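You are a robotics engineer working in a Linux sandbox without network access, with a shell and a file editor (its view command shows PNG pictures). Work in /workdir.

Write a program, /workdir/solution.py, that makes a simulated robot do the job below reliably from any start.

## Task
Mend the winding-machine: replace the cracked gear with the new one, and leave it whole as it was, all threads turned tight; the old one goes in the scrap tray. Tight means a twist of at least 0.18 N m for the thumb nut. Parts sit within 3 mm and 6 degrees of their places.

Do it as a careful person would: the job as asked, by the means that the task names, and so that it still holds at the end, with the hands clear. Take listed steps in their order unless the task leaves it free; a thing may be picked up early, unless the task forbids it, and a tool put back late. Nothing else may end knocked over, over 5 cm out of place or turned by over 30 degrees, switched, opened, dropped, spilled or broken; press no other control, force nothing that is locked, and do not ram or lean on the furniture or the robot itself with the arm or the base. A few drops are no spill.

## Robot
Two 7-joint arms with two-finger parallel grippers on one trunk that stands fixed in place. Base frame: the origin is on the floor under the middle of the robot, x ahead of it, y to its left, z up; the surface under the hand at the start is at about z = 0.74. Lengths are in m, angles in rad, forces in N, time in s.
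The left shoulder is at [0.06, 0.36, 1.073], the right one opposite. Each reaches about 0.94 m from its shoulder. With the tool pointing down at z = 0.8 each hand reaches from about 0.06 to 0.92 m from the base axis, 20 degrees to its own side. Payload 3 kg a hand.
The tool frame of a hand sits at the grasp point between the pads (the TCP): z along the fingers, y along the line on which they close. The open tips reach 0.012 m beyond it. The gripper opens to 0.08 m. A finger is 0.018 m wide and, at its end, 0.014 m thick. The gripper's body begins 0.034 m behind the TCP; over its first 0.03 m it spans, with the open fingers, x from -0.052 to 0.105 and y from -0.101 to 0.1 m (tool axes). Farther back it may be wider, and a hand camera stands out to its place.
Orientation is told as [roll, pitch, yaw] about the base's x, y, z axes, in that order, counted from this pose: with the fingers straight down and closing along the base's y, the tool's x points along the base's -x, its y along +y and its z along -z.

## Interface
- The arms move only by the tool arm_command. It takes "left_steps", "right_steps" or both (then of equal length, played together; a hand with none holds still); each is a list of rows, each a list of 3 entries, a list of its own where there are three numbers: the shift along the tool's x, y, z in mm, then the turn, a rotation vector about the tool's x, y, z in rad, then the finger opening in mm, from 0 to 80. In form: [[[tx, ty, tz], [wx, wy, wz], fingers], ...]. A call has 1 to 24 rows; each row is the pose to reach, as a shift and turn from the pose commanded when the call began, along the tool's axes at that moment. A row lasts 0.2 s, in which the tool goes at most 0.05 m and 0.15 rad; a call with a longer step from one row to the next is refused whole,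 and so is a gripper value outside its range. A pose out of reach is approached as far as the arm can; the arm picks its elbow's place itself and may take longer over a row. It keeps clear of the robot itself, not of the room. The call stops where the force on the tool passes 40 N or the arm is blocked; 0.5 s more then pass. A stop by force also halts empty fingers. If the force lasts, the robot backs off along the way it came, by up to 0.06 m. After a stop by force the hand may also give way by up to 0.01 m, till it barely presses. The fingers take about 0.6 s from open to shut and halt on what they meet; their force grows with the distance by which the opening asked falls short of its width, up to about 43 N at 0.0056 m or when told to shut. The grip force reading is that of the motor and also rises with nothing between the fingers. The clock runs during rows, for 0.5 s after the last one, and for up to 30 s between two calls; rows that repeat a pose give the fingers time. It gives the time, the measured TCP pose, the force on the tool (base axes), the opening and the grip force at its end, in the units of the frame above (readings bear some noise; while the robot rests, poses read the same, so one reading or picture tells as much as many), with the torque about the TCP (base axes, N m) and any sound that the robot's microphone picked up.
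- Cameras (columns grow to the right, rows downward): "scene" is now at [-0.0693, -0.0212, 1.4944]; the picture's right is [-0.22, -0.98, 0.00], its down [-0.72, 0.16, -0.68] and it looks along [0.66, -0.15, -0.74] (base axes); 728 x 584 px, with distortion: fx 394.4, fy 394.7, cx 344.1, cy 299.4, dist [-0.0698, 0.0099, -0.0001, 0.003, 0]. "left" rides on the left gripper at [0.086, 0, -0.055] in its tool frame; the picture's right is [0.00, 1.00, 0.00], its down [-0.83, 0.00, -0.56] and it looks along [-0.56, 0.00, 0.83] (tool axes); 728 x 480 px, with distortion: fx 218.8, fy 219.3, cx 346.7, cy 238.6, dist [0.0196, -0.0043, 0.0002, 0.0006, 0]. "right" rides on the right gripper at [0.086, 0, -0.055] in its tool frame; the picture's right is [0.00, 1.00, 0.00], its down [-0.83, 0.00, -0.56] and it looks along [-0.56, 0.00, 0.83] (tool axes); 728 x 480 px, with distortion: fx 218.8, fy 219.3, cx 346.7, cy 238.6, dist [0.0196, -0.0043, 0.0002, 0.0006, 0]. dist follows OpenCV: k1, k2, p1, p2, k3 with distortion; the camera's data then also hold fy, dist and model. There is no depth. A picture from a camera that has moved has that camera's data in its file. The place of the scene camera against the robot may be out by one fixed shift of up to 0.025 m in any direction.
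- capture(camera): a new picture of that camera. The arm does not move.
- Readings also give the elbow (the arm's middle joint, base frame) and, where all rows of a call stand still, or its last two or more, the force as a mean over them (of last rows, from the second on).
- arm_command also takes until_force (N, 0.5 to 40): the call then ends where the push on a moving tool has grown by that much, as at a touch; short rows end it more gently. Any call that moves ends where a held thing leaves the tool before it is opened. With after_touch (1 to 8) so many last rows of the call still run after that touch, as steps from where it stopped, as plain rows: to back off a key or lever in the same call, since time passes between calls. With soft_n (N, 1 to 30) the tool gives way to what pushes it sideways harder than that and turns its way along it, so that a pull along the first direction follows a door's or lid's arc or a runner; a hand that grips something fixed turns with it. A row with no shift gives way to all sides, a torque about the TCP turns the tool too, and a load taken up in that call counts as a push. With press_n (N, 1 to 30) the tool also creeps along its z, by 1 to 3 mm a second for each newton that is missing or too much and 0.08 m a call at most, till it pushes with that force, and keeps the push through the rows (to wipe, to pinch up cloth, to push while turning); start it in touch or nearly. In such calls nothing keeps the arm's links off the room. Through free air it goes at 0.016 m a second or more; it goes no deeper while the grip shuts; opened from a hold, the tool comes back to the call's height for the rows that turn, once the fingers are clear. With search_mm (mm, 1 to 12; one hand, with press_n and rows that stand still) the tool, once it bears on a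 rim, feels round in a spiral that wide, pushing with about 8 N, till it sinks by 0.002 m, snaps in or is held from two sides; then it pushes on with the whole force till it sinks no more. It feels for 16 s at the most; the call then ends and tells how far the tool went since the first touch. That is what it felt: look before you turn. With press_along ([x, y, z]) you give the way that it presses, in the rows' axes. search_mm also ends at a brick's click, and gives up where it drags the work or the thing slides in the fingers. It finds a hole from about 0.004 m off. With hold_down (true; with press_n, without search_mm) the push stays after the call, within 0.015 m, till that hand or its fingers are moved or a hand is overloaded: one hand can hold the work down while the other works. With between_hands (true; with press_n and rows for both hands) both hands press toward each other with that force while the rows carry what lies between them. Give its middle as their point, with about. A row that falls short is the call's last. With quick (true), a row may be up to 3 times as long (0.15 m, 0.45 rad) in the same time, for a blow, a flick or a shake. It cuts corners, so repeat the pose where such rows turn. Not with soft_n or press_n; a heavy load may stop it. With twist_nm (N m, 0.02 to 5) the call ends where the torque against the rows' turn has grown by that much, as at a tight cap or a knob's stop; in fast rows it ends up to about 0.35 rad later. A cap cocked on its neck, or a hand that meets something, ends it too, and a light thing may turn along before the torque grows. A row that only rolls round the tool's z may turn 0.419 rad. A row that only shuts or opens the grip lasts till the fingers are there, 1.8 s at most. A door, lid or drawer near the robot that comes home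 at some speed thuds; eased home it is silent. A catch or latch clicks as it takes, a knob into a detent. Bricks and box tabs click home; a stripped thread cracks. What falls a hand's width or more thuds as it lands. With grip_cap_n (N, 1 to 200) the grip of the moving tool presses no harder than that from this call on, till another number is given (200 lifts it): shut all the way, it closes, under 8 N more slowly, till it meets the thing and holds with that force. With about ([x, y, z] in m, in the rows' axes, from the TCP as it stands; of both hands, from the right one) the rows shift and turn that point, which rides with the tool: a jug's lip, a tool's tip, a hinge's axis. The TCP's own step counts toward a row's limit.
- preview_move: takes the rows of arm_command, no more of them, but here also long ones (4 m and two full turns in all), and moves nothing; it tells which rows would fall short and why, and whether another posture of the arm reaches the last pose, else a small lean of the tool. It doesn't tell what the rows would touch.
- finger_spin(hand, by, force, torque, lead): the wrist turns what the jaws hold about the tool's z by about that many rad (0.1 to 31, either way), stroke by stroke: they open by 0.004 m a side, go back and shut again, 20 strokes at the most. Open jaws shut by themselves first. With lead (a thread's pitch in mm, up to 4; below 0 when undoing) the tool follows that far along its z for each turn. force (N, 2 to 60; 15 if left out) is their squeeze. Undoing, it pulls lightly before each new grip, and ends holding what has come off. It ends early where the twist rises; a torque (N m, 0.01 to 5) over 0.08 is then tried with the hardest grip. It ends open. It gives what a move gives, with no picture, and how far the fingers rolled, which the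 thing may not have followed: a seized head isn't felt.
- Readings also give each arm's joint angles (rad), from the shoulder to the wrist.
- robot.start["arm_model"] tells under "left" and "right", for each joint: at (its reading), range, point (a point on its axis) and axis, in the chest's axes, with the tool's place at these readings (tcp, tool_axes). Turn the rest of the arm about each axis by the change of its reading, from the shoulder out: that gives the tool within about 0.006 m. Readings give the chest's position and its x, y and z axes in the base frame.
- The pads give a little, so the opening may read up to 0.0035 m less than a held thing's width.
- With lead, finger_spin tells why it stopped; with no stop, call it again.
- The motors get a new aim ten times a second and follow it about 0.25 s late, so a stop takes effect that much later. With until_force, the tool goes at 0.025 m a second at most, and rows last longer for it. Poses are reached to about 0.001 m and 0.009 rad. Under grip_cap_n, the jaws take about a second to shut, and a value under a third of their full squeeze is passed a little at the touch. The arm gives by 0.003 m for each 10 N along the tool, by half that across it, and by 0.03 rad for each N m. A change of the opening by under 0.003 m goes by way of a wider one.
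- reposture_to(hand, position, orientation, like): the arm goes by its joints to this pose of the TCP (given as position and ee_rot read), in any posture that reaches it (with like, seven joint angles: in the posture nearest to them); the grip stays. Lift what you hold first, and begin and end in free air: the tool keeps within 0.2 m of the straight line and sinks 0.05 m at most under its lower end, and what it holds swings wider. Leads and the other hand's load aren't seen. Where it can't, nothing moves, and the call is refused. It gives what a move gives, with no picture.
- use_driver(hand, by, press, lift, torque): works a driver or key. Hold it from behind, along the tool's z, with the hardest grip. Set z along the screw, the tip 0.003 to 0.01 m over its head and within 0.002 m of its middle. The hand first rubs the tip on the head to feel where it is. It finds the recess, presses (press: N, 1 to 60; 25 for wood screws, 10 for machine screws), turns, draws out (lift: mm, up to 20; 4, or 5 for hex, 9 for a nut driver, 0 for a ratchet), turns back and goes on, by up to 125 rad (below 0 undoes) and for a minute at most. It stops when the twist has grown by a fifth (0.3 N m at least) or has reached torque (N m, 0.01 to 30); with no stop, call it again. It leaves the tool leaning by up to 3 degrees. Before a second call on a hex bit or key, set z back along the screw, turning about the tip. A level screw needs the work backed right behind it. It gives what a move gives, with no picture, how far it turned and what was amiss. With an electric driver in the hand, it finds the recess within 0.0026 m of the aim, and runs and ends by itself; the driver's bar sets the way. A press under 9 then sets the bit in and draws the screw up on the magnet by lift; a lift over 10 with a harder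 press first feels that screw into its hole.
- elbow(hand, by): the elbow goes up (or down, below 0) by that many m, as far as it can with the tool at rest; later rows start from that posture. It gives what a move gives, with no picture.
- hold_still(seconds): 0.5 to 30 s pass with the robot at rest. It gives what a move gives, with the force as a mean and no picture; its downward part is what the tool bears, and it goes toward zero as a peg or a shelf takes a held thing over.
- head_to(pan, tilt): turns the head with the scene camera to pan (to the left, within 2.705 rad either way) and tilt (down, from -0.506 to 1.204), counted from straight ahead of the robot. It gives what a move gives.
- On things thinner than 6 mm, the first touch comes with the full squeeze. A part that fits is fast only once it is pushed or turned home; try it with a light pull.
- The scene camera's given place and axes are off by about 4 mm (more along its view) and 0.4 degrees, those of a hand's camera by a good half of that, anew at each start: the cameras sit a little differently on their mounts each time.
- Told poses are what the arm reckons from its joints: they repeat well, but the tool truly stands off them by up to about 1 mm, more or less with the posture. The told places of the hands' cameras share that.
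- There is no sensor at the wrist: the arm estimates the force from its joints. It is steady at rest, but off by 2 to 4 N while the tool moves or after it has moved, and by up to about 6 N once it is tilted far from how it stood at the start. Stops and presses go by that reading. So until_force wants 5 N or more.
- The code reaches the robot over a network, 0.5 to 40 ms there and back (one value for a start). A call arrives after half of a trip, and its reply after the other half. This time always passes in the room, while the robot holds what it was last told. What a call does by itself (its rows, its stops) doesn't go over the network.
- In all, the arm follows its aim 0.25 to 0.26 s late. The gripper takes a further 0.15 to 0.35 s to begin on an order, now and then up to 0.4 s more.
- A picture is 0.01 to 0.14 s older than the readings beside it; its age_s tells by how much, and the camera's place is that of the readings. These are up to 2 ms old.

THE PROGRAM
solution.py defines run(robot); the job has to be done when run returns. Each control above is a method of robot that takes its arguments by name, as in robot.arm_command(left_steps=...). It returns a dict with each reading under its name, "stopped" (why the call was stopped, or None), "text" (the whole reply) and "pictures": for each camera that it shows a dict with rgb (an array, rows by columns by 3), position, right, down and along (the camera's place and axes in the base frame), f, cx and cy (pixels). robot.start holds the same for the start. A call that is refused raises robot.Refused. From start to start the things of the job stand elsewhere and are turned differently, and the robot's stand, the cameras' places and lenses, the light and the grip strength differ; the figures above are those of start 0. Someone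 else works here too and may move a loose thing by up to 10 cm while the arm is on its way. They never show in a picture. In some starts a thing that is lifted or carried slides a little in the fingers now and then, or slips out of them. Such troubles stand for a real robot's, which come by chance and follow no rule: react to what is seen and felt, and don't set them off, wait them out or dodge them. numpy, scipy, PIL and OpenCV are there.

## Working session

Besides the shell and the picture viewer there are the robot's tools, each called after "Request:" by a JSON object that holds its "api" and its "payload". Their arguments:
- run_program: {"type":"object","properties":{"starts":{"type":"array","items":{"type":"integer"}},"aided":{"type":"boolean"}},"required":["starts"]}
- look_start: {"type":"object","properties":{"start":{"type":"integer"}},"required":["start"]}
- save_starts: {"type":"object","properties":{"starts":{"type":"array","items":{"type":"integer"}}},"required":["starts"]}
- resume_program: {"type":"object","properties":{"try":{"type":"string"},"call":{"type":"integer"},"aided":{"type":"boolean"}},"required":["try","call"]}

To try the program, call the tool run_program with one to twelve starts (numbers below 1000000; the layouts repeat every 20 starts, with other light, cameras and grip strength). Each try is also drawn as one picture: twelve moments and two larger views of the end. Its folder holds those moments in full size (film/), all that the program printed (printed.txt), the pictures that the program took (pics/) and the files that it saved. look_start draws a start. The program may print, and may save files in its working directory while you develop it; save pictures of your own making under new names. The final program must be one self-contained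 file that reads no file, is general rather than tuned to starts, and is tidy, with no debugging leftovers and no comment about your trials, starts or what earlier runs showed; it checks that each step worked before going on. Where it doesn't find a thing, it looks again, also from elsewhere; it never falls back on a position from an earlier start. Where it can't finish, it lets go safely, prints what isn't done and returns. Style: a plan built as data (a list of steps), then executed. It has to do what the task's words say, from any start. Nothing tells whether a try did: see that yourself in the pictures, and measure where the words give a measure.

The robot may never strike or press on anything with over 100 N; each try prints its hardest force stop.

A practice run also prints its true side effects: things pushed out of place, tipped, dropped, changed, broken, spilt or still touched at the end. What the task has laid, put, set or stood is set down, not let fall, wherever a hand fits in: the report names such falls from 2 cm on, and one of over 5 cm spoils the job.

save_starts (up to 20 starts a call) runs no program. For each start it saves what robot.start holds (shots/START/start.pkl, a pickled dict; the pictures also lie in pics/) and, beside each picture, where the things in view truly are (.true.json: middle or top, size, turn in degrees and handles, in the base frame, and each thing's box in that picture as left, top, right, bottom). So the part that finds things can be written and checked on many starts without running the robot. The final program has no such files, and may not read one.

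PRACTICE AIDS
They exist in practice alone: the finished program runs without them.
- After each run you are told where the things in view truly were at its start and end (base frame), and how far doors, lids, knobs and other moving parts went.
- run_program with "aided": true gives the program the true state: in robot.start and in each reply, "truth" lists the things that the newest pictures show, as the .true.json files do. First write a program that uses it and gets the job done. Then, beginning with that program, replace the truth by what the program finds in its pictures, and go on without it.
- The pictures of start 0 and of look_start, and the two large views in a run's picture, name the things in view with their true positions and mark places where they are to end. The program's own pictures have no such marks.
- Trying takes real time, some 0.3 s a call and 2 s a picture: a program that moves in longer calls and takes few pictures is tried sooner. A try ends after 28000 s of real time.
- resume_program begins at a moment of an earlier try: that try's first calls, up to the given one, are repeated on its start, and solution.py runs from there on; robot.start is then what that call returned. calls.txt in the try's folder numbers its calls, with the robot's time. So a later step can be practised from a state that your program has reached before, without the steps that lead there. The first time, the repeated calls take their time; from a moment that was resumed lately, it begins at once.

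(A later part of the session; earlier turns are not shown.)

```bash
cd /workdir; grep -n -A75 '> tighten' runs/010_start8/log.txt | cut -c1-200 | head -82 | awk '!/ 1 \[/' | sed 's/  */ /g'
```

```text
469: 454.1 > tighten first nut
471- 457.8 . r 8 [-0. 0. -0.] -3.18 36.0 -> [ 634.3 -298.5 811.4] [ 0. 0.3 -177.8] w35.8 f [-2.8 -1. -0.5] tz 0.09 q7 -2.663 
473- 463.9 . r 12 [-0. 0. 0.7] 4.55 0 {'twist_nm': 0.15} -> [ 634. -299.7 810.8] [ 0.1 0.1 -78.9] w24.9 f [-0.9 0.2 -1.2] tz -0.13 q7 1.319 
475- 468.0 . r 11 [-0. 0. -0.] -4.38 36.0 -> [ 634.6 -299. 811.4] [ -0.3 0.2 172.5] w35.8 f [-1.5 -2.8 -0.4] tz 0.02 q7 -2.52 
477- 472.5 . r 12 [-0. 0. 0.7] 4.55 0 {'twist_nm': 0.15} -> [ 633.9 -299.3 810.4] [ 0.1 0.2 -88.8] w25.2 f [-2.4 -3.1 0.1] tz -0.07 q7 1.466 
479- 476.5 . r 12 [-0. 0. -0.] -4.53 36.0 -> [ 633.9 -299.5 810.9] [ 0.1 0.1 171.1] w36.1 f [-0.8 -1.7 -0.5] tz -0.07 q7 -2.492 
481- 481.4 . r 12 [-0. 0. 0.7] 4.55 0 {'twist_nm': 0.15} -> [ 634. -299.4 809.9] [ 0. 0.1 -90.1] w24.9 f [-0.5 -0.9 0.2] tz -0.02 q7 1.487 
483- 485.7 . r 12 [-0. 0. -0.] -4.55 36.0 -> [ 634.3 -299.3 810.2] [ 0. 0.2 170.7] w35.8 f [ 0.5 -2.5 0.1] tz -0.01 q7 -2.485 
485- 489.7 . r 12 [-0. 0. 0.7] 4.55 0 {'twist_nm': 0.15} -> [ 634. -299.2 809.1] [ 0. 0.2 -90.4] w24.6 f [-2.1 -2.7 -2.4] tz 0.04 q7 1.489 
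487- 493.6 . r 12 [-0. 0. -0.] -4.55 36.0 -> [ 634.1 -298.8 809.3] [ -0.2 0.2 170.6] w35.8 f [ 0. 0.1 -2.5] tz 0.08 q7 -2.485 
489- 497.8 . r 12 [-0. 0. 0.7] 4.55 0 {'twist_nm': 0.15} -> [ 633.9 -299.6 808.7] [-0.1 -0.1 29.8] w25.2 f [-2. -3.2 -0.4] tz 0.08 q7 -0.333 stopped in row 7 (right hand): the torque grew b
491- 500.0 . r 3 [-0. 0. -0.] -1.01 36.0 -> [ 633.7 -299. 808.6] [-0.2 0.3 87.9] w36.1 f [-0.4 -2.8 -1. ] tz 0.18 q7 -1.208 
493- 506.3 . r 23 [-0. 0. 0.] 1.10 0 {'twist_nm': 0.3} -> [ 634. -299.6 808.4] [-0.2 -0.3 24.3] w25.2 f [-2. -2.8 -0.5] tz 0.12 q7 -0.25 
495- 508.5 . r 3 [-0. 0. -0.] -1.09 36.0 -> [ 633.9 -299.3 808.5] [-0.4 0.2 86.6] w36.1 f [-1.8 -2.1 -0.2] tz 0.18 q7 -1.19 
497- 514.8 . r 23 [-0. 0. 0.] 1.10 0 {'twist_nm': 0.3} -> [ 633.8 -299.7 808.2] [-0.2 -0.2 23.4] w25.2 f [-1.1 -3.2 -1.8] tz -0.09 q7 -0.234 
499- 517.0 . r 3 [-0. 0. -0.] -1.10 36.0 -> [ 633.7 -299. 808. ] [-0.1 -0.1 87. ] w36.1 f [-2.4 -5.2 -1.5] tz 0.12 q7 -1.204 
501- 524.0 . r 23 [-0. 0. 0.] 1.10 0 {'twist_nm': 0.3} -> [ 633.4 -299.7 808. ] [ 0. -0.1 23.5] w24.9 f [-4.6 -3.1 -3.4] tz 0.09 q7 -0.241 
503- 527.4 . r 3 [-0. 0. -0.] -1.09 36.0 -> [ 633.8 -299.3 808.3] [-0.2 -0.2 86.8] w36.1 f [-2.3 -1.4 -0.6] tz 0.0 q7 -1.201 
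505- 534.0 . r 23 [-0. 0. 0.] 1.10 0 {'twist_nm': 0.3} -> [ 634.2 -299.5 808. ] [-0.1 -0.3 23. ] w24.9 f [ 0.2 -2.8 0.3] tz 0.01 q7 -0.232 
507- 536.6 . r 3 [-0. 0. -0.] -1.10 36.0 -> [ 634.1 -298.9 807.9] [-0.3 0.2 86.7] w35.8 f [-1.8 -2.4 -1.4] tz 0.1 q7 -1.19 
509- 544.0 . r 23 [-0. 0. 0.] 1.10 0 {'twist_nm': 0.3} -> [ 634. -299.7 808.6] [-0.3 -0.2 23.3] w24.6 f [-1.6 -2.1 -0.6] tz -0.05 q7 -0.23 
511- 546.4 . r 3 [-0. 0. -0.] -1.11 36.0 -> [ 633.9 -299.4 808. ] [-0.1 0.1 86.7] w35.8 f [-1.5 -2.1 -0.5] tz -0.12 q7 -1.196 
513- 554.2 . r 23 [-0. 0. 0.] 1.10 0 {'twist_nm': 0.3} -> [ 634.3 -299.3 807.9] [ 0. 0.1 23.7] w24.6 f [-1.9 -2.9 -2.8] tz 0.14 q7 -0.241 
515- 557.2 . r 3 [-0. 0. -0.] -1.10 36.0 -> [ 633.8 -299.2 808.5] [-0.3 -0.1 87.1] w35.6 f [-1.4 -1.1 -0.5] tz -0.06 q7 -1.204 
517- 563.5 . r 23 [-0. 0. 0.] 1.10 0 {'twist_nm': 0.3} -> [ 634.2 -299.6 808.1] [-0.1 -0.1 23.4] w24.6 f [-1. -2.7 -0.6] tz -0.17 q7 -0.236 
519- 566.0 . r 3 [-0. 0. -0.] -1.10 36.0 -> [ 634. -299.5 808.2] [-0.3 -0.1 86.9] w35.8 f [-0.4 -3.1 0.1] tz 0.0 q7 -1.201 
521- 574.4 . r 23 [-0. 0. 0.] 1.10 0 {'twist_nm': 0.3} -> [ 634. -299.7 807.9] [-0.3 -0.2 23.3] w24.9 f [-0.4 -2.4 -1.5] tz 0.17 q7 -0.23 
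522- 574.4 SETBACK the first nut does not come tight
523- 574.4 > recover
524- 574.4 > lift
525- 576.1 . r 6 [ -0.1 -0.1 -23.3] -0.00 0 {'until_force': 18} -> [ 633.1 -298.2 827.7] [-1. -0.1 23.4] w24.9 f [ -0.3 2. -11.9] tz 0.16 q7 -0.218 
526- 576.1 > put_aside
528- 578.8 . r 5 [67.3 91.5 -1. ] 0.29 0 -> [ 535.8 -242.5 836.8] [ 1.2 -0.2 6.8] w25.2 f [ 0.9 -1.1 -11.4] tz 0.21 q7 0.129 
529- 579.7 . r 2 [ 0.5 0.5 38.2] -0.00 0 -> [ 539.2 -242.3 813.4] [ 2.3 -0.8 6.5] w24.9 f [-3.8 -9.7 19.6] tz -0.01 q7 0.106 
530- 579.7 PIC 49 right
531- 580.7 . r 2 [ 19.5 -29.5 13.5] -0.01 0 -> [ 527.1 -263.5 806.1] [ 2.4 -1.6 8.4] w24.9 f [ 1.4 13.3 34.8] tz 0.33 q7 0.03 
532- 581.5 . r 2 [ 5.9 -10.1 24.9] 0.03 0 -> [ 529.5 -264.5 811.4] [ 2.9 -1.4 8.2] w24.9 f [-2.1 -4.3 6.6] tz 0.07 q7 0.014 stopped in row 2 (right hand): the force on the tool passed its l
533- 581.5 SETBACK stopped in row 2 (right hand): the force on the tool passed its limit at 52 N (the readings are from after the stop); the commanded pose is now the measured one
534- 582.5 . r 24 [ 1.8 -3.6 70.5] 0.00 0 {'until_force': 6} -> [ 529.3 -264.2 812.6] [ 2.5 -1.6 8.1] w24.6 f [ 0.3 0.1 -4. ] tz -0.13 q7 0.033 stopped in row 3 (right hand): the force on the to
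537- 586.3 > fit first nut
538- 587.9 . r 5 [-161.5 44.6 -55.8] 0.14 36.0 -> [ 679.6 -198.8 901.7] [-0.1 0.4 0.3] w35.8 f [-1. -3.2 -2.4] tz 0.15 q7 0.286 
539- 587.9 PIC 50 right
540- 587.9 SIGHT winder (634.4 -197.6 751.8 y-0.7 t0.2) moved [-0.3 2. 0. ] share 0.01 ERR [ 59.4 -20.6 2.8] yaw 28.3 tilt 8
541- 587.9 > search winder
543- 588.7 PIC 51 right
544- 588.7 SIGHT winder (543.9 -125.6 751.4 y-1.4 t0.0) moved [ 0.9 7.4 -0. ] share 0.05 ERR [-31.1 51.4 2.4] yaw 27.6 tilt 8
--
692: 653.3 > tighten first nut
694- 657.6 . r 9 [-0. 0. -0.] -3.51 36.0 -> [618.1 -90. 811.5] [ 1.6 -1.8 -157.3] w35.6 f [-2. -2.6 -0.9] tz 0.05 q7 -2.674 
696- 661.7 . r 12 [-0. 0. 0.7] 4.55 0 {'twist_nm': 0.15} -> [617.8 -85.5 810.7] [ -1.9 -1.3 -58.4] w24.4 f [ 1.4 7.1 -1.1] tz -0.05 q7 1.391 
```

```bash
cd /workdir; grep 'twist_nm' runs/010_start3/log.txt | cut -c1-190 | sed 's/  */ /g'; grep -v ' \. [rl] \|PIC' runs/010_start3/log.txt | sed 's/  */ /g' | cut -c1-150 | grep -v '> lift\|> put_aside\|> take_hold\|> check' | head -150
```

```text
 473.3 . r 12 [-0. 0. 0.7] 4.55 0 {'twist_nm': 0.15} -> [ 634.7 -349.8 810.1] [ -0.1 -0.3 -84.3] w25.0 f [-1.4 -4.5 0.2] tz -0.05 q7 1.316 
 481.1 . r 12 [-0. 0. 0.7] 4.55 0 {'twist_nm': 0.15} -> [ 634.7 -349.7 809.2] [ 0.1 -0.3 -94.3] w24.6 f [-1. -3.5 2.4] tz 0.14 q7 1.464 
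 489.6 . r 12 [-0. 0. 0.7] 4.55 0 {'twist_nm': 0.15} -> [ 634.8 -349.4 808.4] [ 0. -0.3 -95.8] w25.0 f [-0.3 -1.5 0. ] tz -0.13 q7 1.487 
 497.4 . r 12 [-0. 0. 0.7] 4.55 0 {'twist_nm': 0.15} -> [ 634.7 -349.4 807.9] [ 0. -0.2 -96.2] w25.0 f [ 1. -1.5 -0.9] tz -0.03 q7 1.491 
 505.5 . r 12 [-0. 0. 0.7] 4.55 0 {'twist_nm': 0.15} -> [ 634.8 -349.6 807.5] [ 0. -0.4 -96.2] w24.6 f [-2.3 -2.7 0.1] tz -0.15 q7 1.494 
 513.8 . r 12 [-0. 0. 0.7] 4.55 0 {'twist_nm': 0.15} -> [ 634.7 -349.8 806.7] [ -0.1 -0.4 -96.3] w25.0 f [ 0.1 -4.6 -0.1] tz 0.02 q7 1.494 
 522.2 . r 12 [-0. 0. 0.7] 4.55 0 {'twist_nm': 0.15} -> [ 635. -349.8 805.9] [ -0.1 -0.3 -96.4] w25.0 f [-0.1 -3.4 -1.6] tz -0.05 q7 1.492 
 530.0 . r 12 [-0. 0. 0.7] 4.55 0 {'twist_nm': 0.15} -> [ 634.9 -349.6 805.3] [ 0. -0.4 -96.3] w24.6 f [-0.9 -2.6 0.1] tz -0.17 q7 1.491 
 537.3 . r 12 [-0. 0. 0.] 4.55 0 {'twist_nm': 0.15} -> [ 634.9 -349.1 805.3] [ 0.2 0.3 71.7] w24.6 f [ 1. -0.3 -0.1] tz -0.16 q7 -1.054 stopped in row 6 (right hand): the torque gr
 540.8 . r 23 [-0. 0. 0.] 1.10 0 {'twist_nm': 0.3} -> [ 634.8 -349.7 805.4] [ 0.1 0.4 87.1] w25.3 f [ 1.3 0.8 -0.5] tz -0.47 q7 -1.286 stopped in row 2 (right hand): the torque gre
 571.4 . r 12 [-0. 0. 0.7] 4.55 0 {'twist_nm': 0.15} -> [ 634.4 -148.7 809.3] [ -0.1 -0.3 -60.5] w25.0 f [-1.8 0.1 -0.7] tz 0.04 q7 1.342 
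 579.0 . r 12 [-0. 0. 0.7] 4.55 0 {'twist_nm': 0.15} -> [ 634.3 -149.1 808.1] [ 0. -0.2 -69.1] w25.0 f [ 1.5 -3.8 -0.5] tz -0.09 q7 1.484 
 587.1 . r 12 [-0. 0. 0.7] 4.55 0 {'twist_nm': 0.15} -> [ 635. -149.8 807.7] [ -0.1 -0.4 -69.7] w25.0 f [ 0.3 -2.7 0. ] tz -0.08 q7 1.492 
 595.4 . r 12 [-0. 0. 0.7] 4.55 0 {'twist_nm': 0.15} -> [ 634.8 -149.4 806.6] [ -0.2 -0.5 -69.5] w24.6 f [-0.8 -3.7 -0.6] tz -0.08 q7 1.487 
 603.6 . r 12 [-0. 0. 0.7] 4.55 0 {'twist_nm': 0.15} -> [ 634.8 -149. 806.4] [ -0.1 -0.3 -69.7] w25.0 f [-0.2 -0.6 0.4] tz 0.0 q7 1.484 
 611.9 . r 12 [-0. 0. 0.7] 4.55 0 {'twist_nm': 0.15} -> [ 634.9 -149.8 805.8] [ -0.1 -0.3 -69.8] w25.0 f [-0.4 -3.5 0.5] tz -0.07 q7 1.499 
 620.6 . r 12 [-0. 0. 0.7] 4.55 0 {'twist_nm': 0.15} -> [ 634.9 -149.3 805. ] [ 0. -0.6 -68.9] w24.6 f [-0.2 -3.9 -0.4] tz -0.16 q7 1.489 
 628.6 . r 12 [-0. 0. 0.] 4.55 0 {'twist_nm': 0.15} -> [ 634.6 -148.9 803.9] [ -0.1 -0.3 -69.3] w24.6 f [ 2.5 0.1 -1.2] tz -0.08 q7 1.482 
 635.3 . r 12 [-0. 0. 0.] 4.55 0 {'twist_nm': 0.15} -> [ 634.7 -148.8 804.6] [ 0.1 0.5 101.9] w24.6 f [-0.4 -3.9 1.6] tz 0.04 q7 -1.124 stopped in row 6 (right hand): the torque 
 640.6 . r 23 [-0. 0. 0.] 1.10 0 {'twist_nm': 0.3} -> [ 634.6 -148.6 804.6] [ 0.1 0.2 102.2] w25.0 f [ 1.8 1.8 -1. ] tz -0.18 q7 -1.131 stopped in row 6 (right hand): the torque 
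 645.4 . r 23 [-0. 0. 0.] 1.10 0 {'twist_nm': 0.3} -> [ 634.3 -148.7 804.8] [ 0.1 0.3 107.6] w25.0 f [ 1. -1.4 0.3] tz -0.23 q7 -1.215 stopped in row 4 (right hand): the torque 
 0.0 > survey
 17.1 SIGHT crank (634.8 -219.9 792.5 y-30.5 t4.0) moved [ 0.3 -0.3 0.4] share 0.74 ERR [-0.4 0.3 0.5] yaw -0.5 tilt 3
 17.1 SIGHT cracked gear (634.7 -219.8 768.4 y0.1 t0.0) moved [ 0.1 -0.1 0.3] share 0.70 ERR [-0.3 0.2 -0.6] yaw 0.1 tilt 0
 17.1 SIGHT new gear (639.4 -569.4 750.0 y0.8 t0.1) moved [ 0.4 1.6 -0. ] share 0.80 ERR [ 0.4 1.6 -1. ] yaw 29.8 tilt 0
 17.1 SIGHT new gear (649.5 -578.4 750.1 y-4.4 t0.0) moved [-1.5 4.6 0. ] share 0.14 ERR [10.5 -7.4 -0.9] yaw 24.6 tilt 0
 17.1 SIGHT new gear (653.2 -567.7 750.0 y-4.4 t0.0) moved [-1.8 -0.7 -0.1] share 0.18 ERR [14.2 3.3 -1. ] yaw 24.6 tilt 0
 17.1 SIGHT new gear (635.5 -582.5 750.1 y6.2 t0.0) moved [ 0.5 4.5 -0. ] share 0.15 ERR [ -3.5 -11.5 -0.9] yaw -24.8 tilt 0
 17.1 SIGHT new gear (634.7 -219.8 768.2 y0.1 t0.0) moved [ 0.2 -0.1 0.1] share 0.43 ERR [ -4.3 351.2 17.2] yaw 29.1 tilt 0
 17.1 SIGHT new gear (639.4 -569.4 750.0 y0.8 t0.1) moved [ 0. -0. -0.] share 0.80 ERR [ 0.4 1.6 -1. ] yaw 29.8 tilt 0
 17.1 SIGHT scrap tray (650.3 72.0 750.1 y103.5 t0.0) moved [-0.7 3. -0. ] share 0.21 ERR [ -9.7 -13. -0.9] yaw -16.5 tilt 0
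 17.1 SIGHT scrap tray (648.5 54.4 750.0 y-0.2 t0.1) moved [ 5.5 1.4 -0.1] share 0.27 ERR [-11.5 -30.6 -1. ] yaw -0.2 tilt 0
 17.1 SIGHT scrap tray (646.2 89.1 750.1 y113.1 t0.0) moved [3.2 0.1 0. ] share 0.17 ERR [-13.8 4.1 -0.9] yaw -6.9 tilt 0
 17.1 SIGHT scrap tray (664.2 82.6 750.2 y173.9 t0.0) moved [-2.8 5.6 0.1] share 0.27 ERR [ 4.2 -2.4 -0.8] yaw -6.1 tilt 0
 17.1 SIGHT scrap tray (657.4 54.6 749.7 y-0.3 t0.1) moved [ 9. 0.3 -0.3] share 0.41 ERR [ -2.6 -30.4 -1.3] yaw -0.3 tilt 0
 17.1 > search scrap tray
 32.7 SIGHT scrap tray (645.1 64.8 750.1 y102.4 t0.0) moved [ 2.1 3.8 -0. ] share 0.16 ERR [-14.9 -20.2 -0.9] yaw -17.6 tilt 0
 32.7 SIGHT scrap tray (650.5 74.6 750.1 y102.0 t0.0) moved [-0.5 -2.4 0. ] share 0.16 ERR [ -9.5 -10.4 -0.9] yaw -18.0 tilt 0
 32.7 SIGHT scrap tray (597.0 52.7 750.1 y0.2 t0.0) moved [-2. -4.3 -0. ] share 0.30 ERR [-63. -32.3 -0.9] yaw 0.2 tilt 0
 32.7 SIGHT scrap tray (633.6 45.1 750.1 y19.6 t0.0) moved [-1.4 0.1 -0. ] share 0.10 ERR [-26.4 -39.9 -0.9] yaw 19.6 tilt 0
 32.7 SIGHT scrap tray (596.8 52.7 750.1 y0.2 t0.0) moved [-0.2 -0. -0. ] share 0.30 ERR [-63.2 -32.3 -0.9] yaw 0.2 tilt 0
 34.8 SIGHT scrap tray (646.5 79.6 750.1 y0.0 t0.0) moved [-0.5 6.6 0. ] share 0.24 ERR [-13.5 -5.4 -0.9] yaw 0.0 tilt 0
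 34.8 SIGHT scrap tray (646.5 59.0 750.1 y0.0 t0.0) moved [ 3.5 2. -0. ] share 0.24 ERR [-13.5 -26. -0.9] yaw 0.0 tilt 0
 34.8 SIGHT scrap tray (635.1 55.0 750.2 y0.6 t0.0) moved [ 8.1 -6. 0.1] share 0.32 ERR [-24.9 -30. -0.8] yaw 0.6 tilt 0
 34.8 SIGHT scrap tray (646.4 53.9 750.1 y-0.2 t0.0) moved [ 3.4 12.9 -0. ] share 0.30 ERR [-13.6 -31.1 -0.9] yaw -0.2 tilt 0
 34.8 SIGHT scrap tray (635.2 54.3 750.2 y0.4 t0.1) moved [ 0. -0.8 0. ] share 0.34 ERR [-24.8 -30.7 -0.8] yaw 0.4 tilt 0
 39.0 SIGHT scrap tray (651.0 80.8 750.1 y96.1 t0.0) moved [ 4. 15.8 0. ] share 0.31 ERR [-9. -4.2 -0.9] yaw -23.9 tilt 0
 39.0 SIGHT scrap tray (657.4 54.9 750.1 y0.1 t0.0) moved [10.4 5.9 -0. ] share 0.52 ERR [ -2.6 -30.1 -0.9] yaw 0.1 tilt 0
 39.0 SIGHT scrap tray (646.9 90.4 750.1 y113.1 t0.0) moved [ 3.9 1.4 -0. ] share 0.21 ERR [-13.1 5.4 -0.9] yaw -6.9 tilt 0
 39.0 SIGHT scrap tray (644.4 54.8 750.1 y0.6 t0.0) moved [13.4 1.8 -0. ] share 0.41 ERR [-15.6 -30.2 -0.9] yaw 0.6 tilt 0
 39.0 SIGHT scrap tray (658.0 55.0 750.0 y0.1 t0.0) moved [ 0.6 0.1 -0. ] share 0.50 ERR [ -2. -30. -1.] yaw 0.1 tilt 0
 39.0 > take_off cone
 43.1 SIGHT winder (634.3 -249.7 750.2 y0.2 t0.0) moved [-0.3 -0. 0.1] share 0.90 ERR [-0.7 0.3 -0.8] yaw 0.2 tilt 0
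 44.1 SIGHT cone (634.6 -292.7 792.2 y0.2 t0.0) moved [ 0.1 -0.4 -0.1] share 0.87 ERR [-0.4 0.3 -0.8] yaw -14.8 tilt 0
 52.8 HELD cone w29.4 (0.5 0.0 -56.8 y-0.2 t0.2) ERR [ 0.2 -0.4 -0.7] yaw -14.8 tilt 0
 65.3 SIGHT cone (491.1 -10.4 750.1 y0.2 t0.0) moved [ 0.1 0.6 -0. ] share 0.94 ERR [ 0.1 -0.4 -0.9] yaw -14.8 tilt 0
 65.3 > take_off cap
 67.7 SIGHT winder (634.5 -249.8 750.2 y0.1 t0.0) moved [ 0.2 -0.1 -0.1] share 0.86 ERR [-0.5 0.2 -0.8] yaw 0.1 tilt 0
 68.7 SIGHT cap (634.8 -219.9 804.1 y0.1 t0.0) moved [ 0.4 -0.1 0. ] share 0.96 ERR [-0.2 0.1 -0.9] yaw 0.1 tilt 0
 73.7 HELD cap w17.0 (-0.2 0.0 -13.8 y-0.2 t0.1) ERR [-0.2 -0. -0.9] yaw 0.1 tilt 0
 86.7 SIGHT cap (535.3 -227.4 750.1 y0.1 t0.0) moved [ 0.3 -0.4 0. ] share 1.00 ERR [ 0.3 -0.4 -0.9] yaw 0.1 tilt 0
 86.7 > take_off crank
 89.1 SIGHT winder (634.0 -248.7 750.1 y0.1 t0.0) moved [-0.5 1.2 -0. ] share 0.95 ERR [-1. 1.3 -0.9] yaw 0.1 tilt 0
 90.5 SIGHT crank (635.2 -220.4 792.5 y-29.3 t4.0) moved [ 0.9 -1.5 -0. ] share 0.89 ERR [-0.1 -0.2 0.5] yaw 0.7 tilt 3
 98.7 HELD crank w27.5 (-0.3 0.0 -14.0 y0.1 t3.8) ERR [ 0. -0.3 0.5] yaw 0.7 tilt 3
 110.1 SIGHT crank (534.9 -375.0 751.0 y-30.7 t4.0) moved [-0.1 0. -0.1] share 0.92 ERR [-0.2 0.5 1. ] yaw 0.3 tilt 4
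 110.1 > take_off first nut
 113.0 SIGHT winder (634.5 -249.5 750.1 y0.1 t0.1) moved [ 0.5 -0.9 -0. ] share 0.89 ERR [-0.5 0.5 -0.9] yaw 0.1 tilt 0
 114.4 SIGHT first nut (635.4 -350.1 790.2 y0.1 t0.1) moved [ 0.7 -0.6 -0. ] share 0.99 ERR [ 0.4 -0.1 -0.8] yaw 0.1 tilt 0
 118.7 HELD first nut w25.0 (-0.2 0.0 -14.6 y0.1 t0.1) ERR [ 0.2 0.4 -0.7] yaw 0.1 tilt 0
 118.7 > undo_thread first nut
 206.3 SIGHT first nut (536.3 -290.9 750.1 y0.1 t0.0) moved [1.3 0.1 0. ] share 0.87 ERR [ 0.3 0.1 -0.9] yaw 4.1 tilt 0
 206.3 > take_off second nut
 208.9 SIGHT winder (634.8 -249.6 749.9 y0.1 t0.0) moved [ 0.3 -0. -0.2] share 0.89 ERR [-0.2 0.4 -1.1] yaw 0.1 tilt 0
 210.3 SIGHT second nut (635.6 -149.7 789.8 y0.1 t0.0) moved [ 1. -0.2 -0. ] share 0.99 ERR [ 0.6 0.3 -1.2] yaw 0.1 tilt 0
 216.0 HELD second nut w25.0 (0.2 0.0 -14.7 y0.1 t0.2) ERR [ 0.5 0.2 -1.1] yaw 0.1 tilt 0
 216.0 > undo_thread second nut
 304.6 SIGHT second nut (535.1 -163.1 750.1 y-29.9 t0.0) moved [ 0.1 -0.1 0. ] share 0.92 ERR [ 0.1 -0.1 -0.9] yaw 3.1 tilt 0
 304.6 > take_off bridge
 307.0 SIGHT winder (634.6 -249.0 750.1 y0.1 t0.1) moved [-0.2 0.5 0.2] share 0.90 ERR [-0.4 1. -0.9] yaw 0.1 tilt 0
 310.8 SIGHT bridge (634.9 -249.7 782.2 y90.2 t0.0) moved [ 0.3 -0.7 0.1] share 0.81 ERR [-0.1 0.3 -0.8] yaw 0.2 tilt 0
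 318.4 HELD bridge w35.5 (0.5 0.0 -12.7 y-0.3 t0.4) ERR [ 0.2 0.1 -0.7] yaw 0.2 tilt 0
 329.1 SIGHT bridge (463.5 -251.9 750.3 y90.3 t0.0) moved [ 0.5 -0.9 0.2] share 1.00 ERR [-0.5 0.1 -0.7] yaw 0.3 tilt 0
 329.1 > scrap cracked gear
 333.1 SIGHT scrap tray (659.7 60.3 750.0 y0.1 t0.0) moved [1.8 5.3 0. ] share 0.35 ERR [ -0.3 -24.7 -1. ] yaw 0.1 tilt 0
 333.1 > search scrap tray
 333.9 SIGHT scrap tray (640.5 75.1 749.9 y0.2 t0.0) moved [-6.5 2.1 -0.2] share 0.33 ERR [-19.5 -9.9 -1.1] yaw 0.2 tilt 0
 333.9 SIGHT scrap tray (659.8 85.0 750.6 y0.1 t0.0) moved [0.8 0. 0.5] share 0.83 ERR [-0.2 0. -0.4] yaw 0.1 tilt 0
 333.9 SIGHT scrap tray (640.5 59.6 749.9 y0.1 t0.0) moved [-6.5 2.6 -0.2] share 0.34 ERR [-19.5 -25.4 -1.1] yaw 0.1 tilt 0
 333.9 SIGHT scrap tray (640.0 75.0 750.1 y0.8 t0.0) moved [9. 2. 0.] share 0.30 ERR [-20. -10. -0.9] yaw 0.8 tilt 0
 333.9 SIGHT scrap tray (659.9 85.0 750.8 y0.1 t0.0) moved [ 0. -0. 0.2] share 0.83 ERR [-0.1 -0. -0.2] yaw 0.1 tilt 0
 335.8 SIGHT scrap tray (660.1 84.9 750.9 y0.1 t0.1) moved [ 0.2 -0.1 0.1] share 0.83 ERR [ 0.1 -0.1 -0.1] yaw 0.1 tilt 0
 339.1 SIGHT cracked gear (634.4 -219.4 768.1 y0.2 t0.1) moved [-0.1 -0.3 0. ] share 0.76 ERR [-0.6 0.6 -0.9] yaw 0.2 tilt 0
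 346.4 HELD cracked gear w13.4 (0.0 0.0 -36.5 y-0.1 t0.4) ERR [-0.8 -0.5 -0.9] yaw 0.1 tilt 0
 359.5 SIGHT scrap tray (659.7 84.8 750.7 y0.2 t0.1) moved [-0.3 -0.1 -0.1] share 0.83 ERR [-0.3 -0.2 -0.3] yaw 0.2 tilt 0
 359.5 SIGHT cracked gear (660.3 85.8 754.5 y0.0 t0.0) moved [ 0.2 0.9 -0.3] share 0.63 ERR [-0.7 -0.2 -0.5] yaw 0.0 tilt 0
 359.5 > fit new gear pinion
 362.1 SIGHT winder (634.8 -249.2 750.0 y0.2 t0.1) moved [ 0.2 -0.1 -0. ] share 0.88 ERR [-0.2 0.8 -1. ] yaw 0.2 tilt 0
 362.1 SIGHT pinion (635.5 -292.5 768.1 y15.2 t0.1) moved [ 0.5 -0.7 -0. ] share 0.63 ERR [ 0.5 -0.5 -0.9] yaw 0.2 tilt 0
 364.7 SIGHT new gear (639.9 -570.2 750.0 y-3.4 t0.1) moved [ 0.5 -0.8 0. ] share 0.05 ERR [74.9 -2.2 -1. ] yaw 26.6 tilt 0
 364.7 > search new gear
 366.1 SIGHT new gear (571.3 -570.0 750.1 y0.4 t0.0) moved [ 0.3 -3. 0. ] share 0.23 ERR [ 8.3 -2. -0.9] yaw -29.6 tilt 0
 366.1 SIGHT new gear (569.3 -580.1 750.1 y-4.7 t0.0) moved [-1.7 2.9 0. ] share 0.11 ERR [ 6.3 -12.1 -0.9] yaw 25.3 tilt 0
 366.1 SIGHT new gear (557.8 -568.3 750.2 y5.3 t0.0) moved [ 2.8 -1.3 0.1] share 0.31 ERR [-5.2 -0.3 -0.8] yaw -24.7 tilt 0
 366.1 SIGHT new gear (584.9 -567.9 750.0 y5.4 t0.0) moved [-2.1 -0.9 -0.1] share 0.10 ERR [21.9 0.1 -1. ] yaw -24.6 tilt 0
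 366.1 SIGHT new gear (634.5 -222.8 768.0 y2.1 t0.1) moved [-0.2 -3.7 -0. ] share 0.07 ERR [ 71.5 345.2 17. ] yaw -27.9 tilt 0
 366.1 SIGHT new gear (557.8 -568.3 750.3 y5.4 t0.0) moved [ 0. -0.1 0.1] share 0.31 ERR [-5.2 -0.3 -0.7] yaw -24.6 tilt 0
 368.1 SIGHT new gear (562.1 -567.8 750.3 y0.3 t0.0) moved [-0.9 -0.8 0.2] share 0.74 ERR [-0.9 0.2 -0.7] yaw -29.7 tilt 0
 368.1 SIGHT new gear (565.9 -581.2 750.1 y5.3 t0.0) moved [-1.1 1.8 -0. ] share 0.14 ERR [ 2.9 -13.2 -0.9] yaw -24.7 tilt 0
 368.1 SIGHT new gear (551.9 -577.3 750.1 y-4.8 t0.0) moved [ 0.9 1.7 -0. ] share 0.14 ERR [-11.1 -9.3 -0.9] yaw 25.2 tilt 0
 368.1 SIGHT new gear (576.0 -568.5 750.1 y5.3 t0.0) moved [-3. -1.5 0. ] share 0.13 ERR [13. -0.5 -0.9] yaw -24.7 tilt 0
 368.1 SIGHT new gear (633.5 -220.3 768.0 y4.7 t0.1) moved [-1.2 -1.1 -0. ] share 0.05 ERR [ 70.5 347.7 17. ] yaw -25.3 tilt 0
 368.1 SIGHT new gear (562.0 -567.8 750.5 y0.4 t0.0) moved [-0. 0. 0.2] share 0.74 ERR [-1. 0.2 -0.5] yaw -29.6 tilt 0
 370.1 SIGHT new gear (562.0 -567.9 750.3 y0.3 t0.1) moved [-0. -0.1 -0.2] share 0.86 ERR [-1. 0.1 -0.7] yaw -29.7 tilt 0
 375.8 HELD new gear w13.4 (0.0 0.0 -35.7 y0.0 t0.1) ERR [-0.7 -0.2 -0.5] yaw 0.4 tilt 0
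 376.7 > insert new gear
 381.7 INHAND new gear [-0.3 -0. -6.5 2.1 3.4 0.9] share 0.77 ERR [-0.6 0.1 6.3] yaw 0.2 tilt 0
 381.7 SETBACK the new gear has slid in the fingers
 381.7 > recover
 392.2 > fit new gear pinion
 394.1 SIGHT winder (634.7 -249.2 749.9 y0.1 t0.1) moved [-0.1 -0. -0.1] share 0.88 ERR [-0.3 0.8 -1.1] yaw 0.1 tilt 0
 394.1 SIGHT pinion (635.4 -292.5 768.0 y15.1 t0.1) moved [ 0.7 -0.7 -0. ] share 0.59 ERR [ 0.4 -0.5 -1. ] yaw 0.1 tilt 0
 396.7 SIGHT new gear (634.8 -471.2 750.3 y0.3 t0.1) moved [-0.2 -0.2 0.2] share 0.87 ERR [-0.2 -0.2 -0.7] yaw 0.3 tilt 0
 404.0 HELD new gear w13.4 (-0.3 0.0 -36.9 y-0.0 t0.2) ERR [-0.3 -0.2 -0.6] yaw 0.4 tilt 0
 404.9 > insert new gear
 408.9 INHAND new gear [ 0. 0.1 -0.2 2.4 4.8 0.3] share 0.77 ERR [-0.5 0.1 -0.9] yaw 0.3 tilt 0
 417.6 INSERTED new gear turn -0.1 rel (-0.2 -0.6 0.6 y-0.1 t0.2) ERR [-0.6 -0.7 -0.5] yaw 0.1 tilt 0
 421.3 SIGHT winder (634.7 -249.0 750.1 y0.1 t0.1) moved [0. 0.2 0.1] share 0.90 ERR [-0.3 1. -0.9] yaw 0.1 tilt 0
 421.3 SIGHT new gear (634.8 -219.3 768.7 y-0.0 t0.0) moved [ 0.2 -0.2 0.6] share 0.81 ERR [-0.2 -0.3 -0.3] yaw -0.0 tilt 0
 421.3 > fit bridge
 422.2 SIGHT winder (634.6 -249.1 750.1 y0.1 t0.1) moved [-0.1 -0. 0. ] share 0.92 ERR [-0.4 0.9 -0.9] yaw 0.1 tilt 0
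 426.2 SIGHT bridge (463.7 -252.0 750.3 y90.3 t0.1) moved [ 0.2 -0.2 -0. ] share 1.00 ERR [-0.3 -0. -0.7] yaw 0.3 tilt 0
 433.8 HELD bridge w35.5 (0.2 0.0 -13.9 y0.2 t0.2) ERR [-0.5 0.6 -0.7] yaw 0.3 tilt 0
 434.7 > insert bridge
 437.8 INHAND bridge [-0. -0.1 -0. 0.3 -6.1 -0. ] share 0.80 ERR [-0.1 -0.3 -0.7] yaw 0.3 tilt 0
 444.6 INSERTED bridge turn 0.0 rel (0.7 0.0 -0.1 y-0.3 t0.2) ERR [-0.4 0.7 -1. ] yaw -0.2 tilt 0
 450.1 SIGHT winder (634.7 -249.5 750.1 y0.2 t0.1) moved [ 0.1 -0.5 -0. ] share 0.90 ERR [-0.3 0.5 -0.9] yaw 0.2 tilt 0
 450.1 SIGHT bridge (634.5 -248.7 782.2 y89.9 t0.0) moved [-0.2 0.8 0.1] share 0.75 ERR [-0.5 0.3 -0.8] yaw -0.1 tilt 0
 450.1 > fit first nut
 450.9 SIGHT winder (634.7 -249.3 750.1 y0.1 t0.1) moved [0. 0.3 0. ] share 0.91 ERR [-0.3 0.7 -0.9] yaw 0.1 tilt 0
 453.5 SIGHT first nut (536.3 -290.8 750.1 y0.1 t0.0) moved [-0.1 0.1 -0. ] share 0.88 ERR [ 0.3 0.2 -0.9] yaw 4.1 tilt 0
 458.6 HELD first nut w25.0 (-0.2 0.0 -14.9 y-0.0 t0.2) ERR [ 0.3 0.1 -0.8] yaw 4.1 tilt 0
 459.5 > insert first nut
 462.2 INHAND first nut [ 0.6 -0. -0.4 1.2 -2.9 0.3] share 0.97 ERR [ 0.2 0.1 -0.6] yaw 4.0 tilt 0
 466.2 INSERTED first nut turn 0.0 rel (-0.0 -0.4 5.5 y-0.0 t0.1) ERR [-0.1 0.5 -1.2] yaw 6.1 tilt 0
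 466.2 > tighten first nut
 546.0 SIGHT winder (634.4 -249.1 750.0 y0.1 t0.1) moved [-0.4 0.2 -0.1] share 0.89 ERR [-0.6 0.9 -1. ] yaw 0.1 tilt 0
 546.0 SIGHT first nut (634.9 -349.3 790.2 y-25.8 t0.0) moved [ 0.3 -0.3 -0. ] share 1.00 ERR [-0.1 0.7 -0.8] yaw 6.2 tilt 0
 546.0 > fit second nut
 546.8 SIGHT winder (634.6 -249.2 750.0 y0.1 t0.1) moved [ 0.2 -0.1 -0. ] share 0.90 ERR [-0.4 0.8 -1. ] yaw 0.1 tilt 0
 549.5 SIGHT second nut (535.1 -163.1 750.1 y-29.9 t0.0) moved [-0. -0. 0.] share 0.93 ERR [ 0.1 -0.1 -0.9] yaw 3.1 tilt 0
 555.9 HELD second nut w25.0 (-0.5 0.0 -14.7 y-30.3 t0.3) ERR [ 0.1 -0.5 -1. ] yaw 3.1 tilt 0
 556.8 > insert second nut
 559.5 INHAND second nut [ 0.4 -0. 0.2 0.9 0.7 -1.2] share 0.97 ERR [ 0.6 0.4 -1.9] yaw 3.1 tilt 0
 563.6 INSERTED second nut turn 0.0 rel (0.1 -0.3 5.8 y-29.9 t0.2) ERR [-0.5 -0.3 -1.4] yaw 5.1 tilt 0
 563.6 > tighten second nut
 650.6 SIGHT winder (634.1 -248.8 750.0 y0.3 t0.2) moved [-0.4 0.3 -0.1] share 0.94 ERR [-0.9 0.2 -1. ] yaw 0.3 tilt 0
 650.6 SIGHT second nut (634.2 -148.7 789.7 y-67.1 t0.0) moved [0.5 0. 0. ] share 1.00 ERR [-0.8 0.3 -1.3] yaw -14.1 tilt 0
 650.6 > fit crank new gear
 651.4 SIGHT winder (634.2 -248.5 750.1 y0.2 t0.2) moved [0.1 0.3 0.1] share 0.93 ERR [-0.8 0.5 -0.9] yaw 0.2 tilt 0
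 651.4 SIGHT new gear (634.3 -218.9 768.5 y0.1 t0.2) moved [ 0.2 -0.4 0.6] share 0.82 ERR [-0.7 0.1 -0.5] yaw 0.1 tilt 0
 654.2 SIGHT crank (534.9 -375.0 750.9 y-30.7 t4.0) moved [-0. -0. -0.1] share 0.92 ERR [-0.2 -0.6 0.9] yaw 0.3 tilt 4
 660.7 HELD crank w27.5 (0.8 0.0 -13.6 y-0.1 t4.0) ERR [ 0.7 -0.8 0.8] yaw 1.3 tilt 3
 661.6 > insert crank
 665.0 INHAND crank [ -1.3 0. -0.2 2.4 25.7 -11.8] share 0.93 ERR [ 0. -0.2 -2. ] yaw 1.1 tilt 1
 673.4 INSERTED crank turn -0.2 rel (1.1 -0.3 -0.4 y-0.2 t0.3) ERR [-0.4 0.5 -2.4] yaw 6.1 tilt 0
 677.0 SIGHT winder (634.2 -248.8 750.3 y0.2 t0.2) moved [ 0. -0.2 0.2] share 0.90 ERR [-0.8 0.2 -0.7] yaw 0.2 tilt 0
 677.0 SIGHT crank (634.2 -219.0 792.3 y-35.8 t4.0) moved [ 0.1 -0.4 0.1] share 0.77 ERR [-0.2 -0.6 1.3] yaw -0.8 tilt 5
 677.0 > fit cap
 677.8 SIGHT winder (634.2 -248.5 750.1 y0.3 t0.2) moved [ 0. 0.2 -0.2] share 0.92 ERR [-0.8 0.5 -0.9] yaw 0.3 tilt 0
 680.2 SIGHT cap (535.2 -226.9 750.1 y0.1 t0.0) moved [-0.1 0.5 0. ] share 1.00 ERR [ 0.2 0.1 -0.9] yaw 0.1 tilt 0
```

```bash
cd /workdir; grep -A200 '> insert crank' runs/010_start3/log.txt | sed 's/  */ /g' | cut -c1-210 | grep -v 'PIC\|> take_hold\|> lift' | awk 'NR<16 || /INSERTED|INHAND|SIGHT [^w]|press_n|until_force.: (8|16)|SETB|END/'; echo; grep -A400 'INSERTED bridge' runs/010_start1/log.txt | grep 'SIGHT bridge\|PIC\|INSERTED' | head -12| sed 's/  */ /g'; grep -B12 -A3 'did not close' runs/010_start8/log.txt | sed 's/  */ /g' | cut -c1-170
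```

```text
 661.6 > insert crank
 662.9 . r 3 [ -0.1 -0.3 -65.8] -0.00 0 -> [ 534.9 -375. 836.5] [ -0.2 -0.1 -30.6] w27.5 f [ 0.7 0.1 -1.8] tz -0.01 q7 0.513 
 665.0 . r 8 [ -5.8 185.3 0.2] -0.01 0 -> [ 634.2 -218.7 835.6] [ 0. 3.9 -29.7] w27.5 f [-1.4 -1.8 -1.4] tz -0.15 q7 0.74 
 665.0 > check_hold
 665.0 INHAND crank [ -1.3 0. -0.2 2.4 25.7 -11.8] share 0.93 ERR [ 0. -0.2 -2. ] yaw 1.1 tilt 1
 665.7 . r 1 [-0.3 0.2 6. ] 0.00 0 -> [ 634.5 -218.2 829.9] [ 0.1 3.9 -29.8] w27.2 f [-1.2 -0.8 0.1] tz 0.18 q7 0.74 
 666.5 . r 1 [ 0.1 -0.3 0.3] 0.00 0 -> [ 634.6 -218.3 829.5] [ 0.1 3.9 -29.8] w27.2 f [-1.5 -0.8 -0.1] tz 0.15 q7 0.74 
 667.2 . r 1 [ 0.2 -0.3 -0.1] 0.00 0 -> [ 634.4 -218.6 829.4] [ -0.4 4.1 -29.8] w27.2 f [-0.8 -0.6 -1. ] tz -0.12 q7 0.744 
 669.6 . r 16 [-2.1 0.3 31.8] 0.00 0 {'until_force': 8.0} -> [ 634.2 -218.4 816.2] [ -0.3 4.1 -29.8] w27.2 f [-1.1 -0.7 -0.1] tz 0.06 q7 0.744 stopped in row 10 (right hand): the force on the tool changed by as
 670.3 . r 1 [ 0.1 -0. -2. ] 0.00 0 -> [ 634.5 -218.4 817.8] [ -0.3 4.1 -29.8] w27.2 f [-0.9 -0.2 -1.6] tz -0.12 q7 0.744 
 673.4 . r 4 [-0. 0. -0.] 0.00 0 {'press_n': 10.0, 'search_mm': 4} -> [ 635.1 -219.2 805.2] [ -0.3 4.1 -29.8] w27.2 f [-0.4 -1.2 2.7] tz 0.09 q7 0.742 stopped in row 4 (right hand): it sank and bears again, or 
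 673.4 INSERTED crank turn -0.2 rel (1.1 -0.3 -0.4 y-0.2 t0.3) ERR [-0.4 0.5 -2.4] yaw 6.1 tilt 0
 674.5 . r 1 [-0. 0. -0.] 0.00 44.0 -> [ 635. -219.2 805.1] [ -0.4 4.2 -29.8] w44.2 f [ 0.1 -1. 0.6] tz 0.05 q7 0.742 
 675.4 . r 2 [ 4. -0.4 -54.7] 0.00 44.0 -> [ 634.8 -219.1 860.1] [ -0.3 4.1 -29.8] w44.2 f [-0.4 0.6 -1. ] tz 0.12 q7 0.74 
 677.0 . r 5 [-50.1 -3.7 -43.7] -0.52 44.0 -> [ 680. -248.7 899.9] [0. 0.2 0.1] w44.2 f [-0.5 -0.6 -0.3] tz 0.02 q7 0.232 
 677.0 SIGHT crank (634.2 -219.0 792.3 y-35.8 t4.0) moved [ 0.1 -0.4 0.1] share 0.77 ERR [-0.2 -0.6 1.3] yaw -0.8 tilt 5
 680.2 SIGHT cap (535.2 -226.9 750.1 y0.1 t0.0) moved [-0.1 0.5 0. ] share 1.00 ERR [ 0.2 0.1 -0.9] yaw 0.1 tilt 0
 692.1 INHAND cap [ 0.8 0. 0.9 0. -4.6 0.5] share 0.97 ERR [-0.2 0.2 -1.8] yaw 0.6 tilt 0
 695.5 . r 10 [-0.1 -0.1 19.5] -0.00 0 {'until_force': 16.0} -> [ 634.4 -219.2 817.5] [ 0. -0.3 0.1] w17.0 f [ 0.7 -1.1 0.6] tz 0.17 q7 0.319 stopped in row 10 (right hand): the force on the tool changed by as 
 695.5 INSERTED cap turn 0.0 rel (0.6 -0.8 -1.2 y-0.1 t0.2) ERR [-0.3 -0.2 -2.2] yaw 0.1 tilt 0
 698.4 SIGHT cap (634.8 -219.1 804.1 y0.1 t0.0) moved [ 0.6 -0.6 0. ] share 0.89 ERR [-0.2 -0.1 -0.9] yaw 0.1 tilt 0
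 701.7 SIGHT cone (491.4 -10.1 750.1 y0.2 t0.0) moved [0.3 0.3 0. ] share 0.94 ERR [ 0.4 -0.1 -0.9] yaw -14.8 tilt 0
 715.4 INHAND cone [-0.3 -0.2 0.6 -2.2 8.1 -4.8] share 0.74 ERR [-0.1 0.4 -1.3] yaw -14.8 tilt 1
 719.4 . r 12 [ 0.1 -0.3 23. ] -0.00 0 {'until_force': 8.0} -> [ 634.9 -291.3 858.8] [ 0. -0.2 0.2] w29.4 f [-0.1 -1. 0.5] tz 0.2 q7 0.148 stopped in row 6 (right hand): the force on the tool changed by as much
 726.1 . r 4 [ 0. 0. -0.] -0.00 0 {'press_n': 10.0, 'search_mm': 4} -> [ 635.9 -292.9 848.7] [0.5 0. 0.7] w29.4 f [-0.8 0. -0.1] tz -0.03 q7 0.127 stopped in row 4 (right hand): it sank and bears again, or is h
 726.1 INSERTED cone turn 0.0 rel (1.3 -1.2 -0.7 y0.5 t0.7) ERR [-0.3 0.6 -1.3] yaw -14.3 tilt 0
 729.1 SIGHT cone (635.6 -292.2 792.3 y0.6 t0.0) moved [ 0.8 -1.1 -0.1] share 0.91 ERR [-0.4 -0.2 -0.7] yaw -14.4 tilt 0
 729.9 SIGHT new gear (634.3 -218.7 768.6 y-1.1 t0.0) moved [ 0.1 -0.1 0.5] share 0.83 ERR [-0.7 0.3 -0.4] yaw -0.1 tilt 0
 729.9 SIGHT bridge (634.1 -248.0 782.3 y90.0 t0.0) moved [-0.2 0.6 0. ] share 0.65 ERR [-0.9 0. -0.7] yaw -0.0 tilt 0
 729.9 SETBACK the bridge is not seen in its place
 732.3 SIGHT new gear (634.0 -218.7 768.4 y-1.0 t0.0) moved [ 0.1 -0.1 0.4] share 0.83 ERR [-1. 0.3 -0.6] yaw -0.0 tilt 0
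 732.3 SIGHT bridge (633.8 -248.0 782.1 y90.0 t0.0) moved [-0.3 0.5 0. ] share 0.66 ERR [-1.2 0. -0.9] yaw -0.0 tilt 0
 732.3 SIGHT first nut (634.7 -348.7 790.5 y-25.7 t0.0) moved [ 0.2 -0.2 -0. ] share 1.00 ERR [-0.3 0.3 -0.5] yaw 6.3 tilt 0
 732.3 SIGHT second nut (634.1 -148.6 789.7 y-67.2 t0.0) moved [ 0.5 -0.1 0. ] share 1.00 ERR [-0.9 0.4 -1.3] yaw -14.2 tilt 0
 732.3 SIGHT crank (634.4 -218.9 792.0 y-32.6 t4.0) moved [ 0.5 -0.4 -0. ] share 0.94 ERR [-0.5 0.8 -0. ] yaw -0.6 tilt 3
 732.3 SIGHT cap (634.6 -219.0 804.0 y0.1 t0.0) moved [ 0.7 -0.5 -0. ] share 0.87 ERR [-0.4 0. -1. ] yaw 0.1 tilt 0
 732.3 SIGHT cone (635.1 -292.2 792.2 y0.7 t0.0) moved [ 0.8 -1.1 -0. ] share 0.80 ERR [-0.9 -0.2 -0.8] yaw -14.3 tilt 0
 736.0 END cpu 30

 419.2 INSERTED bridge turn 0.0 rel (0.9 -0.3 0.0 y-0.0 t0.4) ERR [ 0.3 -0.3 0.3] yaw 0.0 tilt 1
 424.6 PIC 42 right
 424.6 SIGHT bridge (535.1 -100.8 783.1 y90.0 t0.0) moved [ 0. 0.7 -0. ] share 0.60 ERR [ 0.1 -0.8 0.1] yaw 0.0 tilt 0
 427.0 PIC 43 right
 430.8 PIC 44 right
 430.8 SIGHT bridge (535.1 -100.8 783.1 y90.0 t0.5) moved [-0.2 -0.1 -0.1] share 0.58 ERR [ 0.1 -0.8 0.1] yaw 0.0 tilt 0
 434.6 PIC 45 right
 434.6 SIGHT bridge (652.4 278.8 750.6 y-106.0 t0.0) moved [ 1.4 -8.2 -0. ] share 0.12 ERR [117.4 378.8 -32.4] yaw 164.0 tilt 0
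 434.6 SIGHT bridge (642.7 -29.4 750.6 y-162.2 t0.0) moved [ 3.7 -0.4 0. ] share 0.23 ERR [107.7 70.6 -32.4] yaw 107.8 tilt 0
 434.6 SIGHT bridge (629.9 -167.5 750.6 y166.1 t0.0) moved [-1.1 1.5 0. ] share 0.13 ERR [ 94.9 -67.5 -32.4] yaw 76.1 tilt 0
 434.6 SIGHT bridge (645.4 -173.9 750.6 y155.0 t0.0) moved [-1.6 3.1 -0. ] share 0.18 ERR [110.4 -73.9 -32.4] yaw 65.0 tilt 0
 434.6 SIGHT bridge (535.2 -100.9 783.1 y90.0 t0.1) moved [ 0.2 0.7 -0. ] share 0.60 ERR [ 0.2 -0.9 0.1] yaw 0.0 tilt 0
 339.8 . r 1 [-1. 0.8 2.2] -0.00 36.0 -> [ 634.4 -168.6 832.6] [ 0.2 0. -0.4] w35.6 f [-1.2 -1.9 2. ] tz -0.01 q7 0.393 
 339.8 PIC 34 right
 339.8 SIGHT cracked gear (634.5 -169.2 769.4 y-0.5 t0.0) moved [-0.3 0.3 -0.2] share 0.75 ERR [0.5 0.8 0.4] yaw -0.5 tilt 0
 340.7 . r 1 [-0.1 -0.6 -0. ] 0.00 36.0 -> [ 634.3 -169.8 832.8] [-0.3 0.1 -0.5] w35.6 f [-1.3 -1.7 2. ] tz -0.08 q7 0.4 
 341.4 . r 1 [-0.2 0.6 0.2] -0.00 36.0 -> [ 634.5 -168.4 832.8] [ 0.2 0. -0.4] w35.6 f [-1.3 -1.7 1.4] tz 0.05 q7 0.393 
 342.2 . r 1 [-0. -0.8 0.2] 0.00 36.0 -> [ 634.3 -169.7 831.8] [-0.3 0.1 -0.5] w35.6 f [-0.9 -1.9 1. ] tz 0.03 q7 0.4 
 343.9 . r 6 [-0.2 0.6 25.9] -0.00 36.0 {'until_force': 12} -> [ 634.9 -169.4 806.1] [ 0.2 0. -0.4] w35.6 f [-0.3 -4.2 0.9] tz 0.05 q7 0.396 
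 344.6 . r 1 [0.4 0.2 0.2] 0.00 36.0 -> [ 634.9 -169.4 806.1] [ 0.2 0. -0.4] w35.6 f [-0.3 -3.9 0.4] tz 0.12 q7 0.396 
 345.3 . r 1 [0.4 0.2 0.2] 0.00 36.0 -> [ 634.2 -168.4 806.2] [-0.3 0. -0.4] w35.6 f [-0.2 -3.2 0.1] tz 0.05 q7 0.407 
 346.0 . r 1 [-0.3 -0.8 0.3] 0.00 36.0 -> [ 634.1 -169.7 805. ] [-0.3 0.1 -0.4] w35.6 f [-0.1 -2.1 0. ] tz 0.02 q7 0.405 
 347.2 . r 1 [-0. 0. -0.] 0.00 0 -> [ 634.2 -169.8 805. ] [ 0.2 0. -0.4] w17.9 f [-0.9 -2. 1.3] tz 0.06 q7 0.396 
 348.3 . r 1 [-0. 0. -0.] 0.00 36.0 -> [ 634.2 -169.8 805. ] [ 0.2 0. -0.4] w35.8 f [-1. -2. 1.1] tz 0.07 q7 0.396 
 348.3 SETBACK the fingers did not close on the cracked gear as they should
 348.3 > recover
 349.0 . r 1 [-0. 0. -0.] 0.00 36.0 -> [ 634.2 -169.8 805. ] [ 0.2 0. -0.4] w35.8 f [-0.9 -2.1 1.1] tz 0.05 q7 0.396 
 349.7 . r 1 [ -0. 0.1 -30. ] 0.00 36.0 -> [ 634.2 -169. 835.1] [ 0.2 0. -0.4] w35.8 f [-1.2 -2.3 -0.3] tz 0.1 q7 0.391 
```

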